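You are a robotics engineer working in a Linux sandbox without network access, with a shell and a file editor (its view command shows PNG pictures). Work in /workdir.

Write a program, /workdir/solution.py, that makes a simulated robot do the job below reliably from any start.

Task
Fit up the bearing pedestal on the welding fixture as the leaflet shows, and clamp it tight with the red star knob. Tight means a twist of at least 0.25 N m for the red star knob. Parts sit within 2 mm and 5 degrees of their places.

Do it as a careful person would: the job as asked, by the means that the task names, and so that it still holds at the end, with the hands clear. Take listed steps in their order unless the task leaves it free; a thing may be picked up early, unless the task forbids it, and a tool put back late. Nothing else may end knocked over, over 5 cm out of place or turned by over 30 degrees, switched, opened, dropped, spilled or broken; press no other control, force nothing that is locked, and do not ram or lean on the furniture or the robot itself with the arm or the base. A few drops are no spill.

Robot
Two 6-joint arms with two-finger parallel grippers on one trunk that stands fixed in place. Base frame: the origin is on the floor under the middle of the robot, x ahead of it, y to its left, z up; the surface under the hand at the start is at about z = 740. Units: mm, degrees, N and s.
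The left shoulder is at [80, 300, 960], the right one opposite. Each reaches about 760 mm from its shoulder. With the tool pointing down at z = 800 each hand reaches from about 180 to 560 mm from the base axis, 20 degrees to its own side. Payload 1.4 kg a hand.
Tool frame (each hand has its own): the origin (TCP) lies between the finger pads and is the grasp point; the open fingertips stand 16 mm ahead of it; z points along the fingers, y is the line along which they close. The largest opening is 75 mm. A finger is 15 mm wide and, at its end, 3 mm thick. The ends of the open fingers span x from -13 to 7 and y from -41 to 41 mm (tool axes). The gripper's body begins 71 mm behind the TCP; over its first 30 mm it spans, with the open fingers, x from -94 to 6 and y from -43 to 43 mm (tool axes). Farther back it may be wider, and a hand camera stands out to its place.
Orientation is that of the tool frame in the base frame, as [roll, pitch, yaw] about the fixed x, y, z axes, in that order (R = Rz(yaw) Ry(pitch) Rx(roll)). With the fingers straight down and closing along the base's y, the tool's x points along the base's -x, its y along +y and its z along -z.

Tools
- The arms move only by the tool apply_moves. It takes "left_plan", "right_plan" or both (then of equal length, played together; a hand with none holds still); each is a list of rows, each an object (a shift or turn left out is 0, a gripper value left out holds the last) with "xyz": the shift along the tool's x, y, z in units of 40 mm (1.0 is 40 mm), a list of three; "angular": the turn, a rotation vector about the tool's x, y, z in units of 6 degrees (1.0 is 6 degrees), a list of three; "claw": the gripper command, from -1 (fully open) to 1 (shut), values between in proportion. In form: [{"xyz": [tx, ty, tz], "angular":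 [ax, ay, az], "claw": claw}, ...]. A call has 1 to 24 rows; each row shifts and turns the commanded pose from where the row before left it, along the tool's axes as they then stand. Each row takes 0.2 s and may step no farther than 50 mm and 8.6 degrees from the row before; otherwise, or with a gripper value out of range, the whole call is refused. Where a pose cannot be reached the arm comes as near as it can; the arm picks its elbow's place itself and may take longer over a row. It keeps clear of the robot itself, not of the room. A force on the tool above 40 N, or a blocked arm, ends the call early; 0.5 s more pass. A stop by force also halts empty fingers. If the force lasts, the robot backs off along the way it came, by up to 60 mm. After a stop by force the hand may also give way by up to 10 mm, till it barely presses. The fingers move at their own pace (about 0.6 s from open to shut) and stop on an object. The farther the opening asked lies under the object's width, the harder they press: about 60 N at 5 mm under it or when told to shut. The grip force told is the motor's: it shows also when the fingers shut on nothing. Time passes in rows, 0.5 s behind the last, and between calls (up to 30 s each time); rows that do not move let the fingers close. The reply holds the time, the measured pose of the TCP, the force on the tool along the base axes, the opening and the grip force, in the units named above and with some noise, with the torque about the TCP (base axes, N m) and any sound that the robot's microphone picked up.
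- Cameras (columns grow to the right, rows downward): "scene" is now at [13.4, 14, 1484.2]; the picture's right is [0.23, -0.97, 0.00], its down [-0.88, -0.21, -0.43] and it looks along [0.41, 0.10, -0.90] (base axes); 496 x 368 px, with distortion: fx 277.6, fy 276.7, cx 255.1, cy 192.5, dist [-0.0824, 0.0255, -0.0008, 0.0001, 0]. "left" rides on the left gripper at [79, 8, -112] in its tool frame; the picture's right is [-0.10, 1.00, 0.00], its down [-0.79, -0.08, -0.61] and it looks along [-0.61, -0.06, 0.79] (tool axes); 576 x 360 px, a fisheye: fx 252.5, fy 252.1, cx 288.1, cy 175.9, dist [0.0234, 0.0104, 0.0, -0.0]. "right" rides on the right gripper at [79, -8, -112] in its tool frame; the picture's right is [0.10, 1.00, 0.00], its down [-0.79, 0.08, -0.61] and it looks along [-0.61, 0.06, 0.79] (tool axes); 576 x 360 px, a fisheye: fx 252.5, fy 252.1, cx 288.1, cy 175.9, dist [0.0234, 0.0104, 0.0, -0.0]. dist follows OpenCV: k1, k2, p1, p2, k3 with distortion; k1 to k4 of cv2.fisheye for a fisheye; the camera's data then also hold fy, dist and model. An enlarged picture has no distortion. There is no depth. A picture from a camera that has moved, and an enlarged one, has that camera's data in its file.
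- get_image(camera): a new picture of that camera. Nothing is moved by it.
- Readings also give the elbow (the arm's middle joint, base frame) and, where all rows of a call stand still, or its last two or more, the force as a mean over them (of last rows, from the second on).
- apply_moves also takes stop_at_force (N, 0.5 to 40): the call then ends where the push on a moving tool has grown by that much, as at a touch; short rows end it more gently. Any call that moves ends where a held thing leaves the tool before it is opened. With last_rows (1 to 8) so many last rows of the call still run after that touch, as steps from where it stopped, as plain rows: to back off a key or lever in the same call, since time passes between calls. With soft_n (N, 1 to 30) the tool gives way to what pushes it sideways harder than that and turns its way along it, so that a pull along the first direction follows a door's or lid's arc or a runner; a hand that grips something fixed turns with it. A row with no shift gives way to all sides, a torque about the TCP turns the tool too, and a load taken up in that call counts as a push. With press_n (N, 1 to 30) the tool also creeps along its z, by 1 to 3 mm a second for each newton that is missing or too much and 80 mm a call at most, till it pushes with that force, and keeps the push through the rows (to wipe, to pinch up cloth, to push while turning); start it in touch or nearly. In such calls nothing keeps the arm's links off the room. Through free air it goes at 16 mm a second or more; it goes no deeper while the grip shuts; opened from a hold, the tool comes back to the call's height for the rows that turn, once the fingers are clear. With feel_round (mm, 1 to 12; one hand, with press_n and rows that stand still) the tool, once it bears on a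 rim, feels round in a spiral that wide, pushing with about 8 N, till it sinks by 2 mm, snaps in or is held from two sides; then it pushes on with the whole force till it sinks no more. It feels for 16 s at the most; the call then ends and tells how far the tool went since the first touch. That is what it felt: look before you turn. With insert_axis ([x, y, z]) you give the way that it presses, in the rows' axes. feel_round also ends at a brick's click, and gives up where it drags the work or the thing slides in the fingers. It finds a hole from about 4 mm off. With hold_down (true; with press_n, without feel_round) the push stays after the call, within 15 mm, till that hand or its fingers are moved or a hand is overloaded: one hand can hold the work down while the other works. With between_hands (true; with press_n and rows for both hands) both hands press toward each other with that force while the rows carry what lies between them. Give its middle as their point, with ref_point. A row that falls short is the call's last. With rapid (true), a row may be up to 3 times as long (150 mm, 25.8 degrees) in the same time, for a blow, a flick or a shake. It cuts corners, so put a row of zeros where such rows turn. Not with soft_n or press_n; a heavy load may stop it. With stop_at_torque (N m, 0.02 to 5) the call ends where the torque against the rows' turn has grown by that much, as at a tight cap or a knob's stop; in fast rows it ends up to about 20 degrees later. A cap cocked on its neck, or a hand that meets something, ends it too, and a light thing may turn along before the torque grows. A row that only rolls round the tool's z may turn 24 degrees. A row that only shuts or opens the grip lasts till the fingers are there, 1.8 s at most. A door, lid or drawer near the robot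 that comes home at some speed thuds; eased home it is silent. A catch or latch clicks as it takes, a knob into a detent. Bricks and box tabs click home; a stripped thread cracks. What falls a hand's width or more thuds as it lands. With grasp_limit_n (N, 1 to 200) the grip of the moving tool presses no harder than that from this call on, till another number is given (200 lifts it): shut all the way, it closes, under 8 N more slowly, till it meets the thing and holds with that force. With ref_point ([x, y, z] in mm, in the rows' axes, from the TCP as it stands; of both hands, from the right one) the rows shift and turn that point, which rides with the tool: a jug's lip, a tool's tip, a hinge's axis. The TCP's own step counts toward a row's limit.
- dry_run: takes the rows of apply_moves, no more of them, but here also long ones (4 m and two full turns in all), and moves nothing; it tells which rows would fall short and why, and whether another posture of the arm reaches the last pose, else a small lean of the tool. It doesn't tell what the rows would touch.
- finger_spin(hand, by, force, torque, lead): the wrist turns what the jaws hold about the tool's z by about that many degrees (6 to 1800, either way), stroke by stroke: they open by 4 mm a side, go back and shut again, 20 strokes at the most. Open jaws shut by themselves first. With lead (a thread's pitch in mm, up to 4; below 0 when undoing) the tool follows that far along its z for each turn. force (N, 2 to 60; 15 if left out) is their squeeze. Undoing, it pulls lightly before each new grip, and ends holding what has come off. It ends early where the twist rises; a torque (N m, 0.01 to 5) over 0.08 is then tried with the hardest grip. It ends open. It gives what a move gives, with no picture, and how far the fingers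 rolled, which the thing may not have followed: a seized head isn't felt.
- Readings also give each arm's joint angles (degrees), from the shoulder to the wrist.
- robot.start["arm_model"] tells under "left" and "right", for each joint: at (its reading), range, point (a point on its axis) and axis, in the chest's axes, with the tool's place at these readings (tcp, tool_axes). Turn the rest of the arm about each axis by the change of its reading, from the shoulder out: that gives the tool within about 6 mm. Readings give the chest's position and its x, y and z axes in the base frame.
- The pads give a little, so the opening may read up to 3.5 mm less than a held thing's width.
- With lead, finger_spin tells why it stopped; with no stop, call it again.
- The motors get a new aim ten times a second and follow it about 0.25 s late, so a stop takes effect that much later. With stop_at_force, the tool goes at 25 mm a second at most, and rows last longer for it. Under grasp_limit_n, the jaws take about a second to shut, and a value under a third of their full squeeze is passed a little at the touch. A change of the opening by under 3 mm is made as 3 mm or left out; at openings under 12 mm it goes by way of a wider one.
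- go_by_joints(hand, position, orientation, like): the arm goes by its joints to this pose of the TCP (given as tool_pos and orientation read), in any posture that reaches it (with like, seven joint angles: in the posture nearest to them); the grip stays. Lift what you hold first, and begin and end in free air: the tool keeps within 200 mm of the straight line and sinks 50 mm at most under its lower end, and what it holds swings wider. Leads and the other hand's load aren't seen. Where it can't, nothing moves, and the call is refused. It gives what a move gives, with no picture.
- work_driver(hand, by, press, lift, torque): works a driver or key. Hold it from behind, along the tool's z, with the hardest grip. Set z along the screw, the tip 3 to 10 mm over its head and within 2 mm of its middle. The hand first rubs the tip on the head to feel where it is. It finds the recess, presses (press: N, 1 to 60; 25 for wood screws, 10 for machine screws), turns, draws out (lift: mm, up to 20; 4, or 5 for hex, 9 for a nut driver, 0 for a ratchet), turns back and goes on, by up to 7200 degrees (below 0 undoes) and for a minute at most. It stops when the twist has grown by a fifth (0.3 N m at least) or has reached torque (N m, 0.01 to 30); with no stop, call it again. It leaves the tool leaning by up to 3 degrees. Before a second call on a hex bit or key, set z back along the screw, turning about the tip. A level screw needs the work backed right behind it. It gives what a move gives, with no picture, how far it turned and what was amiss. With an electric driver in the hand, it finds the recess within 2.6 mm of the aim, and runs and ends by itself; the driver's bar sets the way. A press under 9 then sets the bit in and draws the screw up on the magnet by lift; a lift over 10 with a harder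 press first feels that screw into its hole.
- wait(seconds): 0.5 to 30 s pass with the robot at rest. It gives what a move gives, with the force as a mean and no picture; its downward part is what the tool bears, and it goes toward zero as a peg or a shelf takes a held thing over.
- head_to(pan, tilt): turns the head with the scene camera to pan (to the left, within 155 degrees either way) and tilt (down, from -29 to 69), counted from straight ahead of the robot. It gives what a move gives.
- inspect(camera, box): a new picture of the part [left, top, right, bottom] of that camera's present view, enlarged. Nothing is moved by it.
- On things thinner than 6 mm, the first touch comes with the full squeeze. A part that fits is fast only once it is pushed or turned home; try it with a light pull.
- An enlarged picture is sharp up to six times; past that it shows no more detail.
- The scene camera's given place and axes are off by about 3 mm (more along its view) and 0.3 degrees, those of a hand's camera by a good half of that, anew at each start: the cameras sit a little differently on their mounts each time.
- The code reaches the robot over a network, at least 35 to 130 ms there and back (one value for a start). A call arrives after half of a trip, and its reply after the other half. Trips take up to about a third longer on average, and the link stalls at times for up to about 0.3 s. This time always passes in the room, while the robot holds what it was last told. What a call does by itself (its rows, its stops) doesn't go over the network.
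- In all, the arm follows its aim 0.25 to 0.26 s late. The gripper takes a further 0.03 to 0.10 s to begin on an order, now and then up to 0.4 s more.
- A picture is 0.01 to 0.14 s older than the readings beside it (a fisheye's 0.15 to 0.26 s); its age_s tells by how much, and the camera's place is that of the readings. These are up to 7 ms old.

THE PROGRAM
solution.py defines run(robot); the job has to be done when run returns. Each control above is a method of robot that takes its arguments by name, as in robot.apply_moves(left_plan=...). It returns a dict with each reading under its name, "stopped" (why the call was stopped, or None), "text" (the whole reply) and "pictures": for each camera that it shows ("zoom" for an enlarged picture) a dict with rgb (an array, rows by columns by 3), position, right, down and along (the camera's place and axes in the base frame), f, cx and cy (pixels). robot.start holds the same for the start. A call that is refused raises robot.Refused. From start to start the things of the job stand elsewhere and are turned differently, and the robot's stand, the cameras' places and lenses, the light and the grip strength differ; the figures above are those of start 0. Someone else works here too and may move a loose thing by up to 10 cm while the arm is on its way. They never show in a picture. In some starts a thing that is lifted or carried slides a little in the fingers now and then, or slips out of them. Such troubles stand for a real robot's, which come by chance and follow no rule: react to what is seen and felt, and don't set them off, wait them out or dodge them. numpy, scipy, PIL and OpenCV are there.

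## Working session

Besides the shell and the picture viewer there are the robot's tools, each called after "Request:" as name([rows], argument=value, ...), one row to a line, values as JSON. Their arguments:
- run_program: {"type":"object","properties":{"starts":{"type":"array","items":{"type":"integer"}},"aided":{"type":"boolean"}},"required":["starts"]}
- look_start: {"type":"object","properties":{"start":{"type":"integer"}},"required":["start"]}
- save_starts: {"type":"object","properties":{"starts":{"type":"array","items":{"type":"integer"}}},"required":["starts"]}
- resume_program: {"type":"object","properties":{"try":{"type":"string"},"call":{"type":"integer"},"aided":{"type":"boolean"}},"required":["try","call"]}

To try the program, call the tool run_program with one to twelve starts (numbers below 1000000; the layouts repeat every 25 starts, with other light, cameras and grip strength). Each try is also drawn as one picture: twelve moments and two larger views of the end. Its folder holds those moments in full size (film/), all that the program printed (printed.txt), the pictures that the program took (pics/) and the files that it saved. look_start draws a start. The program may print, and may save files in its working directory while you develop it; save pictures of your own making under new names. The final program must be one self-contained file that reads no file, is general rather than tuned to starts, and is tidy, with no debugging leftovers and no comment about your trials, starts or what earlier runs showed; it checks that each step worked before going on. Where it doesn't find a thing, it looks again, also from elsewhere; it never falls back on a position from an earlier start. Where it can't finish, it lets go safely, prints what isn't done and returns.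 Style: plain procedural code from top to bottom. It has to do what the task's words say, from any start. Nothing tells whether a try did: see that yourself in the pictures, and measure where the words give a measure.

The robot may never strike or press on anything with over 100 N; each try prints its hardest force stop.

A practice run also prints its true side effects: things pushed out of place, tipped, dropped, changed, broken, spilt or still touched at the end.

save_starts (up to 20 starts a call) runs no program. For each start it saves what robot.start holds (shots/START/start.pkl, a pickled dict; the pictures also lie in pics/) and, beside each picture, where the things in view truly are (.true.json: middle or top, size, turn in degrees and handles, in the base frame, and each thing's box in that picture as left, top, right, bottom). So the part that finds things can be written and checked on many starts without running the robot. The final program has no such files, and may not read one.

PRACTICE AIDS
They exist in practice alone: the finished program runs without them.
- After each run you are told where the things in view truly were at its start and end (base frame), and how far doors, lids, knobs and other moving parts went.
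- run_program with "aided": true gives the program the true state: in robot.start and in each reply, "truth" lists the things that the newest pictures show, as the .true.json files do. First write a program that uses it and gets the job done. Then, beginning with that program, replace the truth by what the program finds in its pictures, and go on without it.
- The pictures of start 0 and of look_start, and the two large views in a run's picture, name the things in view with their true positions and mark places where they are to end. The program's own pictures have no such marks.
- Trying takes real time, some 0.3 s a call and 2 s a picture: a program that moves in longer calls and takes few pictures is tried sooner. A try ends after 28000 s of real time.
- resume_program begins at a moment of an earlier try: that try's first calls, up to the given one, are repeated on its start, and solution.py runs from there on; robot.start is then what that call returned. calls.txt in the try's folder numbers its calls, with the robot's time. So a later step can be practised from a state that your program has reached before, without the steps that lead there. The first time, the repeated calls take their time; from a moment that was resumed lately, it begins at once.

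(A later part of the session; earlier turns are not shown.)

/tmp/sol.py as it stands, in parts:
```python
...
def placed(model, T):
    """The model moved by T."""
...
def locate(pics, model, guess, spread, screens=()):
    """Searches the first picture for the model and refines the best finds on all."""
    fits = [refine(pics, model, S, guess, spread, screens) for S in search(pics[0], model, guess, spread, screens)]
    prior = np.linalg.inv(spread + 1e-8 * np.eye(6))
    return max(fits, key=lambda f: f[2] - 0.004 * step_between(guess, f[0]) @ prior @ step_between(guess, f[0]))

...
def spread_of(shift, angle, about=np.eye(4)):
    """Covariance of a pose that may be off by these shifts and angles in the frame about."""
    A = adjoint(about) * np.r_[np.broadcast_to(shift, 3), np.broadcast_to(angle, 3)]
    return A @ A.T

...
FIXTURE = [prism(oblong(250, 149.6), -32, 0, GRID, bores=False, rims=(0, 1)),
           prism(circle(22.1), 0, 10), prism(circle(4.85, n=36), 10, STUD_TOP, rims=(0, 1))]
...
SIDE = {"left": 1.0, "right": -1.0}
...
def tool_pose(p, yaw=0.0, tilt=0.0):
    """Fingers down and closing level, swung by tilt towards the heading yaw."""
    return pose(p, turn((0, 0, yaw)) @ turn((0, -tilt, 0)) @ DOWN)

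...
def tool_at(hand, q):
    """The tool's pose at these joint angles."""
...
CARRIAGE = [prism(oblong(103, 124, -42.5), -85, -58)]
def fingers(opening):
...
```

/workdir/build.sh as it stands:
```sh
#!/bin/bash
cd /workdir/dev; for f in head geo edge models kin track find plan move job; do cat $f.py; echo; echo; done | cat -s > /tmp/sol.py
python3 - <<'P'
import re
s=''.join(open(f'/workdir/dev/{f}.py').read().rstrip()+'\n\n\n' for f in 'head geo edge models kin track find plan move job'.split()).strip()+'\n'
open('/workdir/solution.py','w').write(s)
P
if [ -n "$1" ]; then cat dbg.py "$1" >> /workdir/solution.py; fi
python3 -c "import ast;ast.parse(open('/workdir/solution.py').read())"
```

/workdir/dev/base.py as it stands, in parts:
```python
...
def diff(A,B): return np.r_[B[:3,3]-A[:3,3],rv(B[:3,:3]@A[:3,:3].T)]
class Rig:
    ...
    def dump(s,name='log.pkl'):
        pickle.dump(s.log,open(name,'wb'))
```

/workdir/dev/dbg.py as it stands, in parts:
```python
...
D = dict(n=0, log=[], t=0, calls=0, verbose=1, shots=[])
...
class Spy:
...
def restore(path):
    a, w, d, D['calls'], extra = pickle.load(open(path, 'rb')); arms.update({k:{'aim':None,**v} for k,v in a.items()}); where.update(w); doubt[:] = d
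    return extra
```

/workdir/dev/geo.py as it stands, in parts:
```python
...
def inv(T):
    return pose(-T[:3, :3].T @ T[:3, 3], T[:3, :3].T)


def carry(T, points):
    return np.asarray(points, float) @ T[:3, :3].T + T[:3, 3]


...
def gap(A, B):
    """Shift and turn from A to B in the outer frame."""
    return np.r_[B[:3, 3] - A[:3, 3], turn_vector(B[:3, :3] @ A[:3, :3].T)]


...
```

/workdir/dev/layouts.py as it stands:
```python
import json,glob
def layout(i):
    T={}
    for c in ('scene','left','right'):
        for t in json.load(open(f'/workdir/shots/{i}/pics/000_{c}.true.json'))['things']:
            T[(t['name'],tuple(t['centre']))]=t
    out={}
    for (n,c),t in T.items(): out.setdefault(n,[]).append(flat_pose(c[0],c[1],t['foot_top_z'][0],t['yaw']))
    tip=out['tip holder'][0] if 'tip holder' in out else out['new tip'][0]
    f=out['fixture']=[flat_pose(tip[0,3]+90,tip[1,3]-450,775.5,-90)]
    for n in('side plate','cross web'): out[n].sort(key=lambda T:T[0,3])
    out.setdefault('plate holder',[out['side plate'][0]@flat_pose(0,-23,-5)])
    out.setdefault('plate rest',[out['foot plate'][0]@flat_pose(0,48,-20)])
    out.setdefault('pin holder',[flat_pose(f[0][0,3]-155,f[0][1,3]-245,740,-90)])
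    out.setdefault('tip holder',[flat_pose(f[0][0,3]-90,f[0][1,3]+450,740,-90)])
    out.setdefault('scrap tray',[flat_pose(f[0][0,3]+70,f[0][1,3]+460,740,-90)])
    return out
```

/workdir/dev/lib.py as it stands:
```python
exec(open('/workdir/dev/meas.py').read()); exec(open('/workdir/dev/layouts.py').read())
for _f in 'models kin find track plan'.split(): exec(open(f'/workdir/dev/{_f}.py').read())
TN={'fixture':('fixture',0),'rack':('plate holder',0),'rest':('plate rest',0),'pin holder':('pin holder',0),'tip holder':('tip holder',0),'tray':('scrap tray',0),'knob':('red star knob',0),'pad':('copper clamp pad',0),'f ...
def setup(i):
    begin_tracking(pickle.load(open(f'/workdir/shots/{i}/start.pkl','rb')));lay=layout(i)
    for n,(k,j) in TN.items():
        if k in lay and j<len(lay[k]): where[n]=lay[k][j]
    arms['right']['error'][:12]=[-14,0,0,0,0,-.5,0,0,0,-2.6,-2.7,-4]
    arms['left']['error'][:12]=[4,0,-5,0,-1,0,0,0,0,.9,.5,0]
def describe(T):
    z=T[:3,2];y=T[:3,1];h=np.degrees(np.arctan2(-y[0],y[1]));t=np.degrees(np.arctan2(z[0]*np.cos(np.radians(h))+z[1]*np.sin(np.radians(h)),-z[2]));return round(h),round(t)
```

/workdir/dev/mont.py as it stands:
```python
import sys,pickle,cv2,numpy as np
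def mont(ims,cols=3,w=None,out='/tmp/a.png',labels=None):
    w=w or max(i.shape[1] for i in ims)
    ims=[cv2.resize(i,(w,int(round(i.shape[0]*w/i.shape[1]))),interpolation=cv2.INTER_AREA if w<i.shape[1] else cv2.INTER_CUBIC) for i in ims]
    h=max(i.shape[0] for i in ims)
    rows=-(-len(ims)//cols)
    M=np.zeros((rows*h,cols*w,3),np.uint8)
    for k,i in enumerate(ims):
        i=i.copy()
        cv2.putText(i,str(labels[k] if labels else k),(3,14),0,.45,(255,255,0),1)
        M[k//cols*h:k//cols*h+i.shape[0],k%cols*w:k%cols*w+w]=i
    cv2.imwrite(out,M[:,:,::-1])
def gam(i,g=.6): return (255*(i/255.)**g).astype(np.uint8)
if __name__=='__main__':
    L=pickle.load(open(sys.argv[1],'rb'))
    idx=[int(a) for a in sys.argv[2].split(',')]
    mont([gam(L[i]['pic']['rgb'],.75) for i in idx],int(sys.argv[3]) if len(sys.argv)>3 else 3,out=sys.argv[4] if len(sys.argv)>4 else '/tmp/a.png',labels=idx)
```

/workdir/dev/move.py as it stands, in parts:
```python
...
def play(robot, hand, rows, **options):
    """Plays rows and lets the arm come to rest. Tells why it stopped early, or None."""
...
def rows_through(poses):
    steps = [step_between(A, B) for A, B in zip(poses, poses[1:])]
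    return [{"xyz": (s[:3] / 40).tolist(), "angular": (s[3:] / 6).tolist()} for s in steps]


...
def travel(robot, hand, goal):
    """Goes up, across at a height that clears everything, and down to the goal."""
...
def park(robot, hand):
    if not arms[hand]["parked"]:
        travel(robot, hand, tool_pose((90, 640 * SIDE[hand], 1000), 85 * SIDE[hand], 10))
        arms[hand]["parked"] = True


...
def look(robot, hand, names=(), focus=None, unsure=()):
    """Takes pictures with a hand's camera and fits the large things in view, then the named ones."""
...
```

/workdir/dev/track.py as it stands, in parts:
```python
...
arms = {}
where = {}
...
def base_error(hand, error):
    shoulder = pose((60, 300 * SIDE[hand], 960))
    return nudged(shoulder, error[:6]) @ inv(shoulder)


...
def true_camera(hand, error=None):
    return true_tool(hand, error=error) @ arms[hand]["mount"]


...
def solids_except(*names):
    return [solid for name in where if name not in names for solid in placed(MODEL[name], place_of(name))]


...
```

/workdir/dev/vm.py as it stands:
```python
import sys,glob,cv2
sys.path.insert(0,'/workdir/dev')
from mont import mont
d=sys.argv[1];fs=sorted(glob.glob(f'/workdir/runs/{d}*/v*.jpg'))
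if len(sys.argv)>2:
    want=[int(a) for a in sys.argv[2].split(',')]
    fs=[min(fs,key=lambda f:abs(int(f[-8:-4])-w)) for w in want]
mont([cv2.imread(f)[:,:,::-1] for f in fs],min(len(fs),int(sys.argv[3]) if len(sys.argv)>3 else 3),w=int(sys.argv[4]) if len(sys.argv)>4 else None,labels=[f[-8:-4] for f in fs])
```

```bash
cd /workdir; head -110 runs/017_start0/printed.txt | cut -c1-130; python3 dev/vm.py 017 219,230 2
```

```text
[32] PLAN first pin right (0, 45) 3.617506907109642 30 True
[37]   see right first pin 0.76 [ 2.86  0.5   1.05  0.31 -0.46  0.18]
[40]   see right first pin 0.77 [-0.77  2.09  0.44  0.   -0.09  0.01]
[42]     down 24.0 stuck 0 miss [ 0.21  0.04  0.1   0.07 -0.1 ] lean [0. 0.] F [-0.52 -0.32  2.55]
[43]     down 16.8 stuck 0 miss [ 0.05  0.02  0.11 -0.13 -0.16] lean [0.12 0.02] F [-6.12 -0.18  2.51]
[44]     down 9.8 stuck 0 miss [-0.06  0.    0.06 -0.03 -0.17] lean [0.15 0.04] F [-2.11 -0.11  2.32]
[45]     down 5.0 stuck 0 miss [-1.   -0.62 -0.    0.49 -0.14] lean [0.12 0.04] F [ 0.25 -0.28  2.7 ]
[46]     down -1.6 stuck 0 miss [ 0.85 -0.35 -0.02  0.17 -0.17] lean [-0.48 -0.33] F [-3.65 -0.55  2.37]
[50] gripped first pin 22.6 [ 1.14  0.15  1.05 -0.04 -0.15 -0.11]
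[53]   see right first pin 0.7 [ 0.25  0.85  1.13 -0.1  -0.17 -0.  ]
[56]   see right fixture 0.76 [-1.52  0.7   4.17  0.16  0.66 -0.14]
[56]   see right first pin 0.78 [ 0.77  0.39 -0.52 -0.7   0.73 -0.  ]
[56]   over first pin 16.6 [  1.31  -1.06 -14.53   0.12  -1.72  -0.66]
[63]   see right fixture 0.68 [-1.76 -1.24  0.27  0.23 -0.09  0.19]
[63]   see right first pin 0.75 [-0.34 -0.07  0.07  0.01  0.44 -0.  ]
[63]   over first pin 16.6 [-0.39  1.08 -2.28 -0.45 -0.65  0.24]
[69]     down 18.9 stuck 1 miss [-0.52 -2.5  -0.31  0.1  -0.34] lean [0. 0.] F [ -6.15 -10.05  -0.13]
[70]     down 17.9 stuck 2 miss [ 0.13 -0.59 -0.27 -0.46 -0.26] lean [-0.31 -1.5 ] F [ 2.8   4.44 -0.53]
[71]     down 17.5 stuck 3 miss [-0.96 -2.1  -0.55  0.1  -0.06] lean [-0.24 -1.85] F [0.95 1.87 1.1 ]
[72]     down 17.4 stuck 4 miss [ 1.77 -0.88 -0.28 -0.15  0.02] lean [-0.81 -3.  ] F [ -6.05 -10.26  -0.07]
[73]     down 17.3 stuck 5 miss [ 0.56 -1.66 -0.2  -0.29  0.16] lean [ 0.25 -3.  ] F [3.   5.13 2.04]
[74]     down 16.9 stuck 6 miss [ 0.01 -1.55 -0.02 -0.03  0.03] lean [ 0.58 -3.  ] F [-2.61 -4.11  2.2 ]
[75]     down 15.9 stuck 7 miss [ 0.03 -0.95 -0.03 -0.02  0.03] lean [ 0.59 -3.  ] F [2.55 2.64 1.  ]
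[78]   see right fixture 0.73 [-1.15 -0.44  1.47  0.16  0.2   0.02]
[78]   see right first pin 0.74 [-0.74 -0.91  0.53 -1.03  0.84  0.  ]
[78]   over first pin 16.6 [ 0.57 -2.11 -2.28 -0.65 -1.49 -0.1 ]
[84]     down 17.5 stuck 0 miss [ 1.42  2.78  0.53 -0.34 -0.03] lean [0. 0.] F [ 2.67  4.43 -0.16]
[85]     down 10.4 stuck 0 miss [-0.52  0.92  0.29  0.1   0.02] lean [0.85 1.67] F [-0.23  0.14  0.04]
[86]     down 4.7 stuck 0 miss [ 0.03  0.45  0.35  0.07 -0.  ] lean [0.54 2.22] F [-2.46 -3.53  1.2 ]
[87]     down 1.3 stuck 0 miss [-2.39  2.53  0.91  1.04 -0.03] lean [0.55 2.49] F [2.25 7.47 5.36]
[88]     down 1.5 stuck 1 miss [-2.42  2.49  0.86  0.95  0.07] lean [-0.88  3.  ] F [1.65 6.5  3.97]
[89]     down 1.5 stuck 2 miss [-1.59  1.57 -0.34  0.2   0.11] lean [-2.33  3.  ] F [-2.87 -4.17  3.27]
[90]     down 1.4 stuck 3 miss [-1.55  1.8  -0.13  0.2   0.25] lean [-3.  3.] F [0.75 2.69 3.94]
[91]     down 1.5 stuck 4 miss [-0.62  0.83 -0.35 -0.1  -0.26] lean [-3.  3.] F [-5.46 -9.48  2.32]
[92]     down 1.4 stuck 5 miss [-0.97  1.43 -0.11  0.1   0.11] lean [-3.  3.] F [3.58 6.97 5.11]
[93]     down 1.2 stuck 6 miss [-0.04  0.63  0.04 -0.18 -0.2 ] lean [-3.  3.] F [-4.26 -7.11  3.96]
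[94]     down 1.6 stuck 7 miss [ 0.24  0.42 -0.18 -0.21  0.19] lean [-3.  3.] F [0.69 0.41 3.98]
[97]   see right fixture 0.71 [-0.19 -0.61  0.99  0.14  0.05 -0.09]
[97]   see right first pin 0.79 [-0.11  0.07  0.01  0.09  0.24  0.  ]
[97]   over first pin 16.6 [-0.74  0.32 14.48 -0.41  0.06  0.1 ]
[98]     down 1.2 stuck 1 miss [-0.21  0.22 -0.06 -0.1   0.06] lean [0. 0.] F [-5.4  -9.62  0.56]
[99]     down 1.5 stuck 2 miss [-1.51  1.52  0.44  0.54  0.32] lean [-0.13  0.13] F [-0.97 -2.1   0.59]
[100]     down 1.5 stuck 3 miss [-0.96  0.94  0.5   0.21 -0.07] lean [-1.03  1.04] F [4.77 8.54 2.26]
[101]     down 1.0 stuck 4 miss [ 0.02 -0.28  0.08  0.09 -0.27] lean [-1.61  1.61] F [-5.35 -9.67  0.87]
[102]     down 1.3 stuck 5 miss [-0.51  0.61 -0.01 -0.1   0.14] lean [-1.59  1.44] F [2.36 3.85 1.92]
[103]     down 1.2 stuck 6 miss [-0.09  0.43  0.11 -0.14 -0.11] lean [-1.9   1.81] F [2.66 3.3  2.8 ]
[104]     down 1.1 stuck 7 miss [-0.52  0.79  0.11  0.17  0.15] lean [-1.96  2.07] F [0.89 0.79 2.95]
[107]   see right fixture 0.7 [ 0.69  0.06  0.67  0.07  0.04 -0.02]
[107]   see right first pin 0.78 [ 0.02  0.05  0.02  0.09 -0.05 -0.  ]
[107]   over first pin 16.6 [-1.3   0.66 13.92  0.14  0.31  0.25]
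[108]     down 1.4 stuck 1 miss [-1.7   1.12  0.2   0.3   0.12] lean [0. 0.] F [ 4.94  8.66 -0.05]
[109]     down 1.0 stuck 2 miss [-0.56  0.03  0.1   0.25 -0.06] lean [-1.02  0.67] F [-3.82 -7.59 -0.47]
[110]     down 1.0 stuck 3 miss [-0.29  0.05  0.21  0.19  0.1 ] lean [-1.35  0.69] F [5.82 9.07 1.57]
[111]     down 1.2 stuck 4 miss [-0.46  0.1  -0.13 -0.07 -0.05] lean [-1.53  0.72] F [-4.94 -9.61  0.08]
[112]     down 0.9 stuck 5 miss [ 0.12 -0.37 -0.06 -0.21 -0.21] lean [-1.8   0.78] F [5.26 8.96 1.83]
[113]     down 0.8 stuck 6 miss [ 0.12 -0.14  0.    0.07  0.14] lean [-1.73  0.56] F [2.92 3.84 1.41]
[114]     down 0.8 stuck 7 miss [ 0.62 -0.43 -0.04 -0.33 -0.13] lean [-1.66  0.48] F [3.05 4.2  2.57]
[119]   see right fixture 0.7 [-0.88  0.44  0.67 -0.01  0.1  -0.08]
[119]   see right first pin 0.86 [ 0.32 -0.41 -1.38  0.52 -0.64 -0.  ]
[119] PLACED first pin 0.86 [-0.3   0.56  0.36 -0.12 -0.68  0.1 ]
[119] CHECKPOINT first_pin
[119] PLAN second pin left (0, 15) 0.8395484134432696 40 True
[126]   see left second pin 0.83 [-1.41  1.08  0.78 -0.13  0.14 -0.03]
[129]   see left second pin 0.79 [ 0.12  0.06 -0.1  -0.1   0.   -0.03]
[135] gripped second pin 22.6 [ 0.98  0.06  0.36  0.16 -0.02  0.08]
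[138]   see left second pin 0.69 [-0.86 -0.11 -0.27 -0.18  0.05  0.  ]
[141]   see left fixture 0.91 [ 1.52  0.2   3.5   0.42 -0.27  0.03]
[141]   see left second pin 0.78 [-0.11 -0.06 -0.09  0.03  0.08  0.  ]
[141]   over second pin 16.6 [ 4.85 -5.37 -7.44 -0.5  -1.68  0.79]
[148]   see left fixture 0.91 [-1.07  0.25 -0.48 -0.04 -0.09  0.12]
[148]   see left second pin 0.8 [-0.06 -0.08 -0.06 -0.12  0.08  0.  ]
[148]   over second pin 16.6 [-0.78  1.14 -6.76  0.01  0.17 -0.19]
[151]     down 16.0 stuck 0 miss [-0.39  1.04  0.12  0.3   0.08] lean [0. 0.] F [ 0.3  -0.28  0.92]
[152]     down 12.0 stuck 0 miss [-0.56 -0.21  0.15  0.21  0.  ] lean [-0.23  0.62] F [-1.76  0.67  1.33]
[153]     down 8.8 stuck 0 miss [-0.5  -0.11  0.07  0.11  0.03] lean [-0.57  0.5 ] F [-0.51  0.14  1.77]
[154]     down 4.9 stuck 0 miss [-0.    0.38  0.16  0.22  0.09] lean [-0.87  0.43] F [-0.88  0.31  1.59]
[155]     down 1.1 stuck 0 miss [-0.06  0.    0.14 -0.17  0.1 ] lean [-0.87  0.66] F [-2.51  1.45  1.34]
[156]     down -0.1 stuck 1 miss [ 0.56  1.14 -0.05 -0.2   0.2 ] lean [-0.9   0.66] F [-8.7   6.66  0.25]
[161]   see left fixture 0.89 [-0.3   0.4   0.72  0.1   0.09 -0.09]
[161]   see left second pin 0.89 [ 0.84  0.83 -0.82 -0.81 -0.16  0.01]
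[161] PLACED second pin 0.89 [-0.01 -0.34 -0.07 -0.6  -0.03 -0.25]
[161] CHECKPOINT second_pin
[161] PLAN foot plate left (0, 10) 2.740596829641037 72 True
[166]   see left foot plate 0.82 [-2.18 -1.6   0.87 -0.27  1.03 -0.13]
[169]   see left foot plate 0.85 [-0.41 -0.37 -0.03 -0.04  0.05  0.08]
[172] gripped foot plate 57.7 [-0.44 -0.08  0.65 -0.48 -0.28 -0.07]
[175]   see left foot plate 0.81 [ 0.51  0.32  0.17 -0.02 -0.05 -0.08]
[179]   see left fixture 0.93 [-0.59 -0.58  0.35  0.01  0.01 -0.  ]
[179]   see left foot plate 0.83 [-0.33 -0.   -0.76  0.36  0.56 -0.01]
[179]   over foot plate 96.8 [ -3.4   -1.02 -17.64   0.24   0.42  -0.98]
[186]   see left fixture 0.91 [0.49 0.12 0.19 0.04 0.01 0.01]
[186]   see left foot plate 0.83 [ 0.   -0.    0.05 -0.04  0.03 -0.03]
[186]   over foot plate 96.8 [ 0.33 -0.57 -2.94  0.01  0.05  0.01]
[189]     down 94.3 stuck 0 miss [ 1.83 -0.54 -0.29 -0.35  0.1 ] lean [0. 0.] F [-1.67  0.91 -1.22]
[190]     down 87.6 stuck 0 miss [ 1.04 -0.39 -0.29 -0.44  0.02] lean [ 1.1  -0.32] F [-0.12  0.35 -1.09]
[191]     down 79.3 stuck 0 miss [ 0.23 -0.75 -0.28 -0.45  0.03] lean [ 1.72 -0.56] F [ 3.22 -2.28 -1.64]
[192]     down 69.5 stuck 0 miss [ 0.95  0.72 -0.08 -0.15  0.18] lean [ 1.86 -1.01] F [ 7.44 -4.48 -2.28]
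[193]     down 58.9 stuck 0 miss [ 0.61 -0.74  0.03 -0.05  0.07] lean [ 2.43 -0.58] F [ 8.12 -5.35 -2.43]
[194]     down 53.0 stuck 0 miss [-1.47  0.27  0.33  0.34  0.  ] lean [ 2.8  -1.02] F [ 0.52 -0.45 -0.89]
[195]     down 45.9 stuck 0 miss [-1.07  1.18  0.23  0.24  0.12] lean [ 1.92 -0.86] F [-7.78  5.24 -2.91]
[196]     down 40.1 stuck 0 miss [0.45 0.2  0.03 0.04 0.16] lean [ 1.28 -0.15] F [ 0.55 -0.14 -1.1 ]
[197]     down 35.0 stuck 0 miss [0.74 0.28 0.13 0.04 0.17] lean [ 1.55 -0.03] F [-0.32  0.54 -0.78]
[198]     down 29.8 stuck 0 miss [ 0.13 -0.36  0.13  0.05  0.07] lean [1.99 0.14] F [-0.39  0.14 -0.45]
[199]     down 23.8 stuck 0 miss [-0.79 -0.12  0.14  0.04  0.07] lean [ 2.07 -0.08] F [-0.84  0.95  0.37]
[200]     down 23.1 stuck 1 miss [-0.31  0.28  0.14  0.14  0.05] lean [ 1.6  -0.15] F [ 4.29 -2.66  8.11]
[201]     down 22.9 stuck 2 miss [-0.97 -1.15 -0.57  0.36 -0.67] lean [1.41 0.01] F [-7.75  4.91  3.22]
[202]     down 23.3 stuck 3 miss [-0.58  0.03 -0.17  0.54 -0.11] lean [ 0.83 -0.68] F [ 4.38 -2.43  7.68]
[203]     down 23.0 stuck 4 miss [-0.35 -0.58 -0.26 -0.05 -0.1 ] lean [ 0.48 -0.66] F [-6.16  3.7   3.86]
[204]     down 23.0 stuck 5 miss [ 0.16  0.08  0.04 -0.05 -0.  ] lean [ 0.28 -1.01] F [-1.99  0.91  6.85]
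[205]     down 23.0 stuck 6 miss [-0.15 -0.34 -0.06 -0.04 -0.4 ] lean [ 0.37 -0.96] F [-3.68  2.41  5.93]
```

View /tmp/a.png

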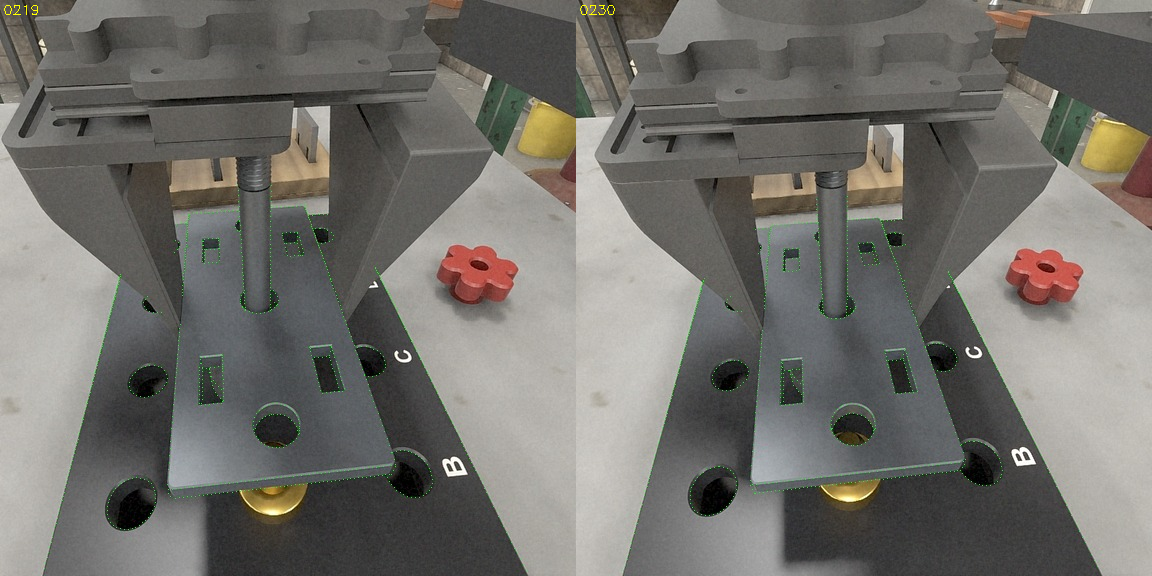

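```bash
cd /workdir; cat > /tmp/exp.py <<'E'
def run(robot):
    robot=Spy(robot); D['verbose']=0
    restore('/workdir/runs/011_start0/cp_cal.pkl')
    F=where['fixture']; rng=np.random.default_rng(1); out=[]
    for h,head,tilt in(('right',30,40),('left',-30,15)):
        a=arms[h]
        T=tool_pose(carry(F,(0,-30,125)),head,tilt)
        travel(robot,h,T); look(robot,h,['fixture']); look(robot,h,['fixture'])
        q0=a['joints'].copy(); qc=q0.copy()
        for k in range(36):
            q=q0+rng.normal(size=6)*(.5,.5,.6,1.2,1.2,1.2)
            play(robot,h,rows_through([tool_at(h,x) for x in np.linspace(qc,q,4)])); qc0=qc; qc=q
            r=D['moved']
            pic=robot.get_image(camera=h)['pictures'][h]
            eye=true_camera(h); guess=inv(eye)@F
            scr=placed(solids_except('fixture'),inv(eye))+placed(fingers(a['opening'])+CARRIAGE,inv(a['mount']))
            S,info,share=locate([pic],FIXTURE,guess,spread_of(3,1),scr)
            out.append(dict(h=h,aim=q,q=a['joints'].copy(),w=np.r_[a['force'],r[h+'_torque']],cam=F@inv(S),share=share,mount=a['mount'],err=a['error'].copy()))
        park(robot,h)
    pickle.dump(out,open('b.pkl','wb'))
E
./build.sh /tmp/exp.py
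```

```text
(no output)
```

Request:
resume_program(try="011_start0", call=32)

```text
start 0: the program ran to its end; ended at 229 s after 156 calls; force stops 0; side effects: none; picture: runs/018_start0/film.png
truly, at the start (base frame, mm): locating pin middle [285.0, 225.0, 762.0], turned -144.0 degrees; locating pin middle [634.0, -228.0, 762.0], turned 142.0 degrees; foot plate middle [440.0, 299.0, 763.0], turned -116.0 degrees; top plate middle [526.0, 257.0, 763.0], turned -116.0 degrees; side plate middle [489.0, -224.0, 774.0], turned -86.0 degrees; cross web middle [397.0, -230.0, 769.0], turned -86.0 degrees; side plate middle [535.0, -221.0, 774.0], turned -86.0 degrees; cross web middle [443.0, -227.0, 769.0], turned -86.0 degrees; turned boss middle [304.0, 439.0, 751.0], turned -27.0 degrees; copper clamp pad middle [323.0, 367.0, 745.0], turned 9.0 degrees; red star knob middle [323.0, -31.0, 753.0], turned -131.0 degrees; plate rest middle [483.0, 278.0, 750.0], turned -116.0 degrees; plate holder middle [466.0, -225.0, 749.0], turned -86.0 degrees; pin holder middle [315.0, -205.0, 751.0], turned -90.0 degrees; new tip middle [380.0, 490.0, 767.0], turned -90.0 degrees; tip holder middle [380.0, 490.0, 747.0], turned -90.0 degrees
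truly, at the end (base frame, mm): locating pin middle [285.0, 225.0, 762.0], turned -144.0 degrees; locating pin middle [634.0, -228.0, 762.0], turned 142.0 degrees; foot plate middle [440.0, 299.0, 763.0], turned -116.0 degrees; top plate middle [526.0, 257.0, 763.0], turned -116.0 degrees; side plate middle [489.0, -224.0, 774.0], turned -86.0 degrees; cross web middle [397.0, -230.0, 769.0], turned -86.0 degrees; side plate middle [535.0, -221.0, 774.0], turned -86.0 degrees; cross web middle [443.0, -227.0, 769.0], turned -86.0 degrees; turned boss middle [304.0, 439.0, 751.0], turned -27.0 degrees; copper clamp pad middle [323.0, 367.0, 745.0], turned 9.0 degrees; red star knob middle [323.0, -31.0, 753.0], turned -131.0 degrees; rusty flat bar middle [65.0, -692.0, 826.0], turned -88.0 degrees; rusty flat bar middle [137.0, -689.0, 826.0], turned -88.0 degrees; rusty flat bar middle [-7.0, -691.0, 826.0], turned -86.0 degrees; rusty flat bar middle [207.0, -691.0, 826.0], turned -93.0 degrees; gas nozzle middle [380.0, 640.0, 856.0], turned -90.0 degrees
```

```bash
cd /workdir; cat > /tmp/bl.py <<'E'
exec(open('/workdir/dev/lib.py').read())
np.set_printoptions(precision=2,suppress=True,linewidth=200)
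o=pickle.load(open('runs/018_start0/b.pkl','rb'))
for h in SIDE:
    d=[x for x in o if x['h']==h]
    q=np.array([x['q'] for x in d]);aim=np.array([x['aim'] for x in d])
    def J(q):
        T=tool_at(h,q);return np.array([gap(T,tool_at(h,q+e))*100 for e in .01*np.eye(6)]).T
    tau=np.array([(J(x['q'])*np.r_[[180/np.pi/1000]*3,1,1,1][:,None]).T@x['w'] for x in d])
    lag=aim-q;lag-=lag.mean(0)
    print(h,'lag sd',lag.std(0),'tau sd',tau.std(0),'tau mean',tau.mean(0),'corr',[round(np.corrcoef(lag[:,j],tau[:,j])[0,1],2) for j in range(6)])
    k=np.array([np.polyfit(tau[:,j],lag[:,j],1)[0] for j in range(6)]);print(' K',np.degrees(1/k),'res',(lag-(tau-tau.mean(0))*k).std(0))
    dirn=np.sign(np.diff(np.vstack([q[:1],q]),axis=0))
    res=np.array([gap(base_error(h,x['err'])@tool_at(h,x['q']+x['err'][6:12]),x['cam']@inv(x['mount'])) for x in d]);res-=res.mean(0)
    print(' res sd',res.std(0))
    W=np.array([1,1,1,8,8,8.])
    for nm,f in(('dir',dirn),('tau',tau/tau.std(0)),('sgn',np.sign(tau)),('dq',q-q.mean(0))):
        f=f-f.mean(0)
        A=np.vstack([J(x['q'])*f[i]*W[:,None] for i,x in enumerate(d)]);b=(res*W).ravel()
        c=np.linalg.lstsq(A,b,rcond=None)[0];print(' ',nm,c*100,((b-A@c).reshape(-1,6)/W).std(0))
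    dq=np.array([np.linalg.solve(J(x['q']),r) for x,r in zip(d,res)])
    print(np.column_stack([np.diff(np.vstack([q[:1],q]),axis=0)[:,0],tau[:,0],dq[:,0]]).T[:,:24])
    print(np.column_stack([np.diff(np.vstack([q[:1],q]),axis=0)[:,4],tau[:,4],dq[:,4]]).T[:,:24])
E
python3 /tmp/bl.py
```

```text
left lag sd [0.08 0.2  0.26 0.44 0.47 0.47] tau sd [0.22 0.64 1.5  1.28 0.09 0.06] tau mean [ 0.03  0.15  0.07 -0.01 -0.01 -0.01] corr [np.float64(-0.52), np.float64(-0.01), np.float64(0.42), np.float64(-0.42), np.float64(-0.57), np.float64(-0.88)]
 K [  -282.02 -20819.1     792.2    -389.25    -18.23     -8.38] res [0.07 0.2  0.23 0.4  0.39 0.22]
 res sd [0.74 0.95 0.47 0.1  0.1  0.16]
  dir [-11.24  -4.14  -1.12  -2.44  -9.76  -5.61] [0.42 0.58 0.34 0.06 0.07 0.1 ]
  tau [ 11.18   4.4  -11.59   6.     7.64   5.04] [0.52 0.43 0.25 0.08 0.08 0.07]
  sgn [11.51 -0.03 -2.05 -1.07  6.05  5.01] [0.48 0.45 0.42 0.09 0.08 0.08]
  dq [-28.79 -12.35  -0.85  -2.11  -7.88  -5.17] [0.48 0.67 0.39 0.08 0.08 0.12]
[[ 0.   -0.17 -0.35  0.84 -0.17 -0.77  0.76  0.16 -0.14 -0.17  0.51 -0.39 -0.64  0.64 -0.19  0.93 -0.86 -0.73  0.8   0.59 -0.31 -0.76  0.28  0.69]
 [ 0.23  0.19  0.33 -0.03  0.08  0.17 -0.34 -0.06  0.15  0.36 -0.13  0.22  0.14 -0.16 -0.02 -0.04  0.11  0.27 -0.11 -0.33  0.14  0.2  -0.17 -0.2 ]
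 [ 0.08  0.17  0.18 -0.12  0.07  0.14 -0.13 -0.15  0.01  0.08 -0.15  0.15  0.14 -0.18  0.   -0.15  0.18  0.13 -0.16 -0.16  0.13  0.15 -0.14 -0.18]]
[[ 0.   -0.91  0.22 -0.05  2.63 -1.46 -0.46 -1.33  2.3  -0.62  0.52 -0.11 -0.    1.15 -0.7  -0.74 -1.13  0.02  0.15  1.32 -1.23  0.55  0.84 -0.06]
 [-0.12  0.01 -0.14  0.01 -0.05  0.01  0.16  0.07 -0.15 -0.04 -0.04 -0.12 -0.03  0.02  0.02  0.07 -0.01 -0.06  0.05  0.02  0.03 -0.12  0.04  0.01]
 [-0.09  0.16 -0.07 -0.02 -0.08  0.11  0.19  0.16 -0.15  0.05 -0.13 -0.01 -0.02 -0.17  0.08  0.19  0.17  0.04 -0.07 -0.09  0.23 -0.12 -0.14 -0.07]]
right lag sd [0.1  0.22 0.21 0.51 0.47 0.35] tau sd [0.2  0.71 1.29 0.9  0.07 0.08] tau mean [-0.01  0.16  0.11  0.05 -0.01 -0.  ] corr [np.float64(-0.45), np.float64(-0.46), np.float64(0.1), np.float64(-0.13), np.float64(-0.05), np.float64(-0.57)]
 K [-257.4  -401.5  3384.56 -805.66 -170.03  -22.19] res [0.09 0.19 0.21 0.51 0.46 0.29]
 res sd [0.85 0.9  0.44 0.08 0.07 0.14]
  dir [-13.4   -3.12  -1.3   -3.91  -6.21  -3.87] [0.36 0.36 0.35 0.06 0.05 0.06]
  tau [ 9.86  5.53 -6.43  1.42 -0.92  4.8 ] [0.81 0.59 0.2  0.07 0.07 0.1 ]
  sgn [ 7.35  2.6  -0.67 -2.85  3.    4.25] [0.77 0.7  0.4  0.08 0.07 0.11]
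  dq [-17.26  -6.52  -2.65  -2.42  -3.04  -3.96] [0.67 0.69 0.42 0.07 0.06 0.12]
[[ 0.   -0.15 -0.23 -0.06 -0.94  2.21 -1.04 -0.05  0.29  0.31 -0.42 -0.01 -0.4   0.37  0.53 -0.15 -0.24 -0.19  1.01 -0.97  0.65 -1.23  0.3   0.24]
 [-0.05  0.1   0.17  0.34  0.43 -0.18  0.16 -0.13 -0.22 -0.08 -0.04 -0.15  0.14  0.01 -0.32  0.04  0.3   0.3  -0.45  0.1  -0.41  0.14  0.05 -0.25]
 [-0.01  0.12  0.05  0.13  0.19 -0.17  0.15  0.18 -0.1  -0.22  0.05  0.07  0.11 -0.11 -0.16  0.03  0.1   0.16 -0.18  0.18 -0.1   0.17 -0.13 -0.15]]
[[ 0.   -0.08 -0.27  0.97 -0.47  0.05 -1.67  0.06  0.88 -1.04  0.7   0.98 -0.9  -1.28  1.65  0.51 -0.93 -0.67  0.37 -0.73  3.54 -2.37 -0.21 -0.01]
 [ 0.01  0.01 -0.1  -0.17 -0.14  0.07 -0.06 -0.02  0.05  0.03 -0.    0.06  0.    0.01  0.08 -0.08 -0.07 -0.1   0.09 -0.04 -0.02  0.02 -0.01  0.01]
 [-0.12 -0.01  0.02 -0.06  0.1   0.03  0.04 -0.01 -0.07  0.   -0.2  -0.16  0.01  0.09 -0.08 -0.02 -0.04  0.11 -0.1   0.14 -0.02  0.14  0.05  0.04]]
```

```bash
cd /workdir; cat > /tmp/bl.py <<'E'
exec(open('/workdir/dev/lib.py').read())
from scipy.optimize import least_squares
np.set_printoptions(precision=3,suppress=True,linewidth=200)
o=pickle.load(open('runs/018_start0/b.pkl','rb'))
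for h in SIDE:
    d=[x for x in o if x['h']==h]
    q=np.array([x['q'] for x in d])
    def J(q):
        T=tool_at(h,q);return np.array([gap(T,tool_at(h,q+e))*100 for e in .01*np.eye(6)]).T
    Js=np.array([J(x) for x in q])
    res=np.array([gap(base_error(h,x['err'])@tool_at(h,x['q']+x['err'][6:12]),x['cam']@inv(x['mount'])) for x in d])
    W=np.array([1,1,1,5,5,5.])
    def f(B):
        b=np.zeros(6);out=[]
        for i in range(1,len(q)):
            b=np.clip(b+q[i-1]-q[i],-B,B);out.append(res[i]-Js[i]@b)
        out=np.array(out)[1:];return ((out-out.mean(0))*W).ravel()
    r=least_squares(f,np.full(6,.08),bounds=(0,1));print(h,r.x,(r.fun.reshape(-1,6)/W).std(0))
    print((f(np.array([.15,.03,0,.02,.12,.1])).reshape(-1,6)/W).std(0))
    dq=np.array([np.linalg.solve(Js[i+2],x) for i,x in enumerate(r.fun.reshape(-1,6)/W)]);print(' resid in joints',dq.std(0))
E
python3 /tmp/bl.py
```

```text
left [0.162 0.046 0.011 0.027 0.129 0.062] [0.254 0.186 0.337 0.039 0.053 0.038]
[0.262 0.195 0.358 0.043 0.053 0.056]
 resid in joints [0.028 0.058 0.11  0.07  0.043 0.039]
right [0.149 0.057 0.021 0.038 0.066 0.046] [0.207 0.265 0.263 0.052 0.047 0.043]
[0.232 0.293 0.303 0.063 0.056 0.073]
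 resid in joints [0.041 0.047 0.077 0.076 0.058 0.045]
```

```bash
cd /workdir; cat > /tmp/bl.py <<'E'
exec(open('/workdir/dev/lib.py').read())
from scipy.optimize import least_squares
np.set_printoptions(precision=3,suppress=True,linewidth=200)
o=pickle.load(open('runs/018_start0/b.pkl','rb'))
for h in SIDE:
    d=[x for x in o if x['h']==h]
    q=np.array([x['q'] for x in d]);aim=np.array([x['aim'] for x in d])
    def J(q):
        T=tool_at(h,q);return np.array([gap(T,tool_at(h,q+e))*100 for e in .01*np.eye(6)]).T
    Js=np.array([J(x) for x in q])
    def f(B):
        out=[]
        for i in range(1,len(q)):
            out.append(aim[i]-q[i]-B*np.sign(q[i]-q[i-1])*(abs(q[i]-q[i-1])>.03))
        out=np.array(out)[1:];return (out-out.mean(0)).ravel()
    r=least_squares(f,np.full(6,.08));e=r.fun.reshape(-1,6);print(h,r.x,e.std(0),(e@Js[0].T).std(0),'raw',((aim-q)@Js[0].T).std(0))
    print(np.corrcoef(e.T)[1:4,1:4]); print([round(np.corrcoef(e[1:,j],e[:-1,j])[0,1],2) for j in range(6)])
    print(np.round(np.column_stack([np.diff(aim,axis=0)[:,2],np.diff(q,axis=0)[:,2],(aim-q)[1:,2]]).T[:,:20],2))
E
python3 /tmp/bl.py
```

```text
left [ 0.044  0.122 -0.053  0.315  0.446  0.441] [0.07  0.173 0.256 0.315 0.241 0.256] [0.986 0.871 1.205 0.279 0.216 0.253] raw [1.559 1.506 1.729 0.437 0.456 0.469]
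[[ 1.    -0.534  0.295]
 [-0.534  1.    -0.669]
 [ 0.295 -0.669  1.   ]]
[np.float64(-0.21), np.float64(-0.26), np.float64(0.13), np.float64(-0.24), np.float64(0.24), np.float64(-0.17)]
[[-0.2   0.61 -1.06  0.97 -0.33  0.62 -0.92  0.53 -1.49  0.41  0.52  0.02  0.06  0.18  0.48 -0.41  0.17 -0.5   0.84 -1.65]
 [-0.17  0.94 -1.58  0.71 -0.13  0.57 -0.43  0.18 -1.21  0.19  0.57 -0.75  0.52  0.08  1.21 -0.28 -0.36 -0.3   0.73 -1.79]
 [-0.06 -0.38  0.13  0.39  0.19  0.24 -0.26  0.1  -0.18  0.03 -0.02  0.76  0.29  0.39 -0.33 -0.46  0.07 -0.13 -0.02  0.12]]
right [ 0.039  0.098 -0.019  0.411  0.418  0.311] [0.086 0.202 0.212 0.331 0.211 0.221] [1.074 0.938 1.578 0.302 0.29  0.184] raw [1.424 1.499 1.928 0.512 0.447 0.338]
[[ 1.    -0.554  0.243]
 [-0.554  1.    -0.388]
 [ 0.243 -0.388  1.   ]]
[np.float64(0.0), np.float64(-0.13), np.float64(0.25), np.float64(-0.23), np.float64(0.19), np.float64(-0.28)]
[[ 0.02 -0.51  0.29 -0.11 -0.12  0.33 -0.16  0.25  0.36 -1.14 -0.4   1.14  0.31 -0.85  0.33 -0.8   1.59 -1.14 -0.02 -1.05]
 [-0.01 -0.22  0.08  0.04  0.14 -0.03  0.12 -0.13  0.39 -1.1  -0.6   1.18  0.56 -1.    0.33 -0.63  1.75 -1.25 -0.09 -1.36]
 [ 0.24 -0.04  0.18  0.02 -0.24  0.12 -0.16  0.22  0.2   0.16  0.36  0.32  0.07  0.22  0.22  0.05 -0.12 -0.01  0.06  0.37]]
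```

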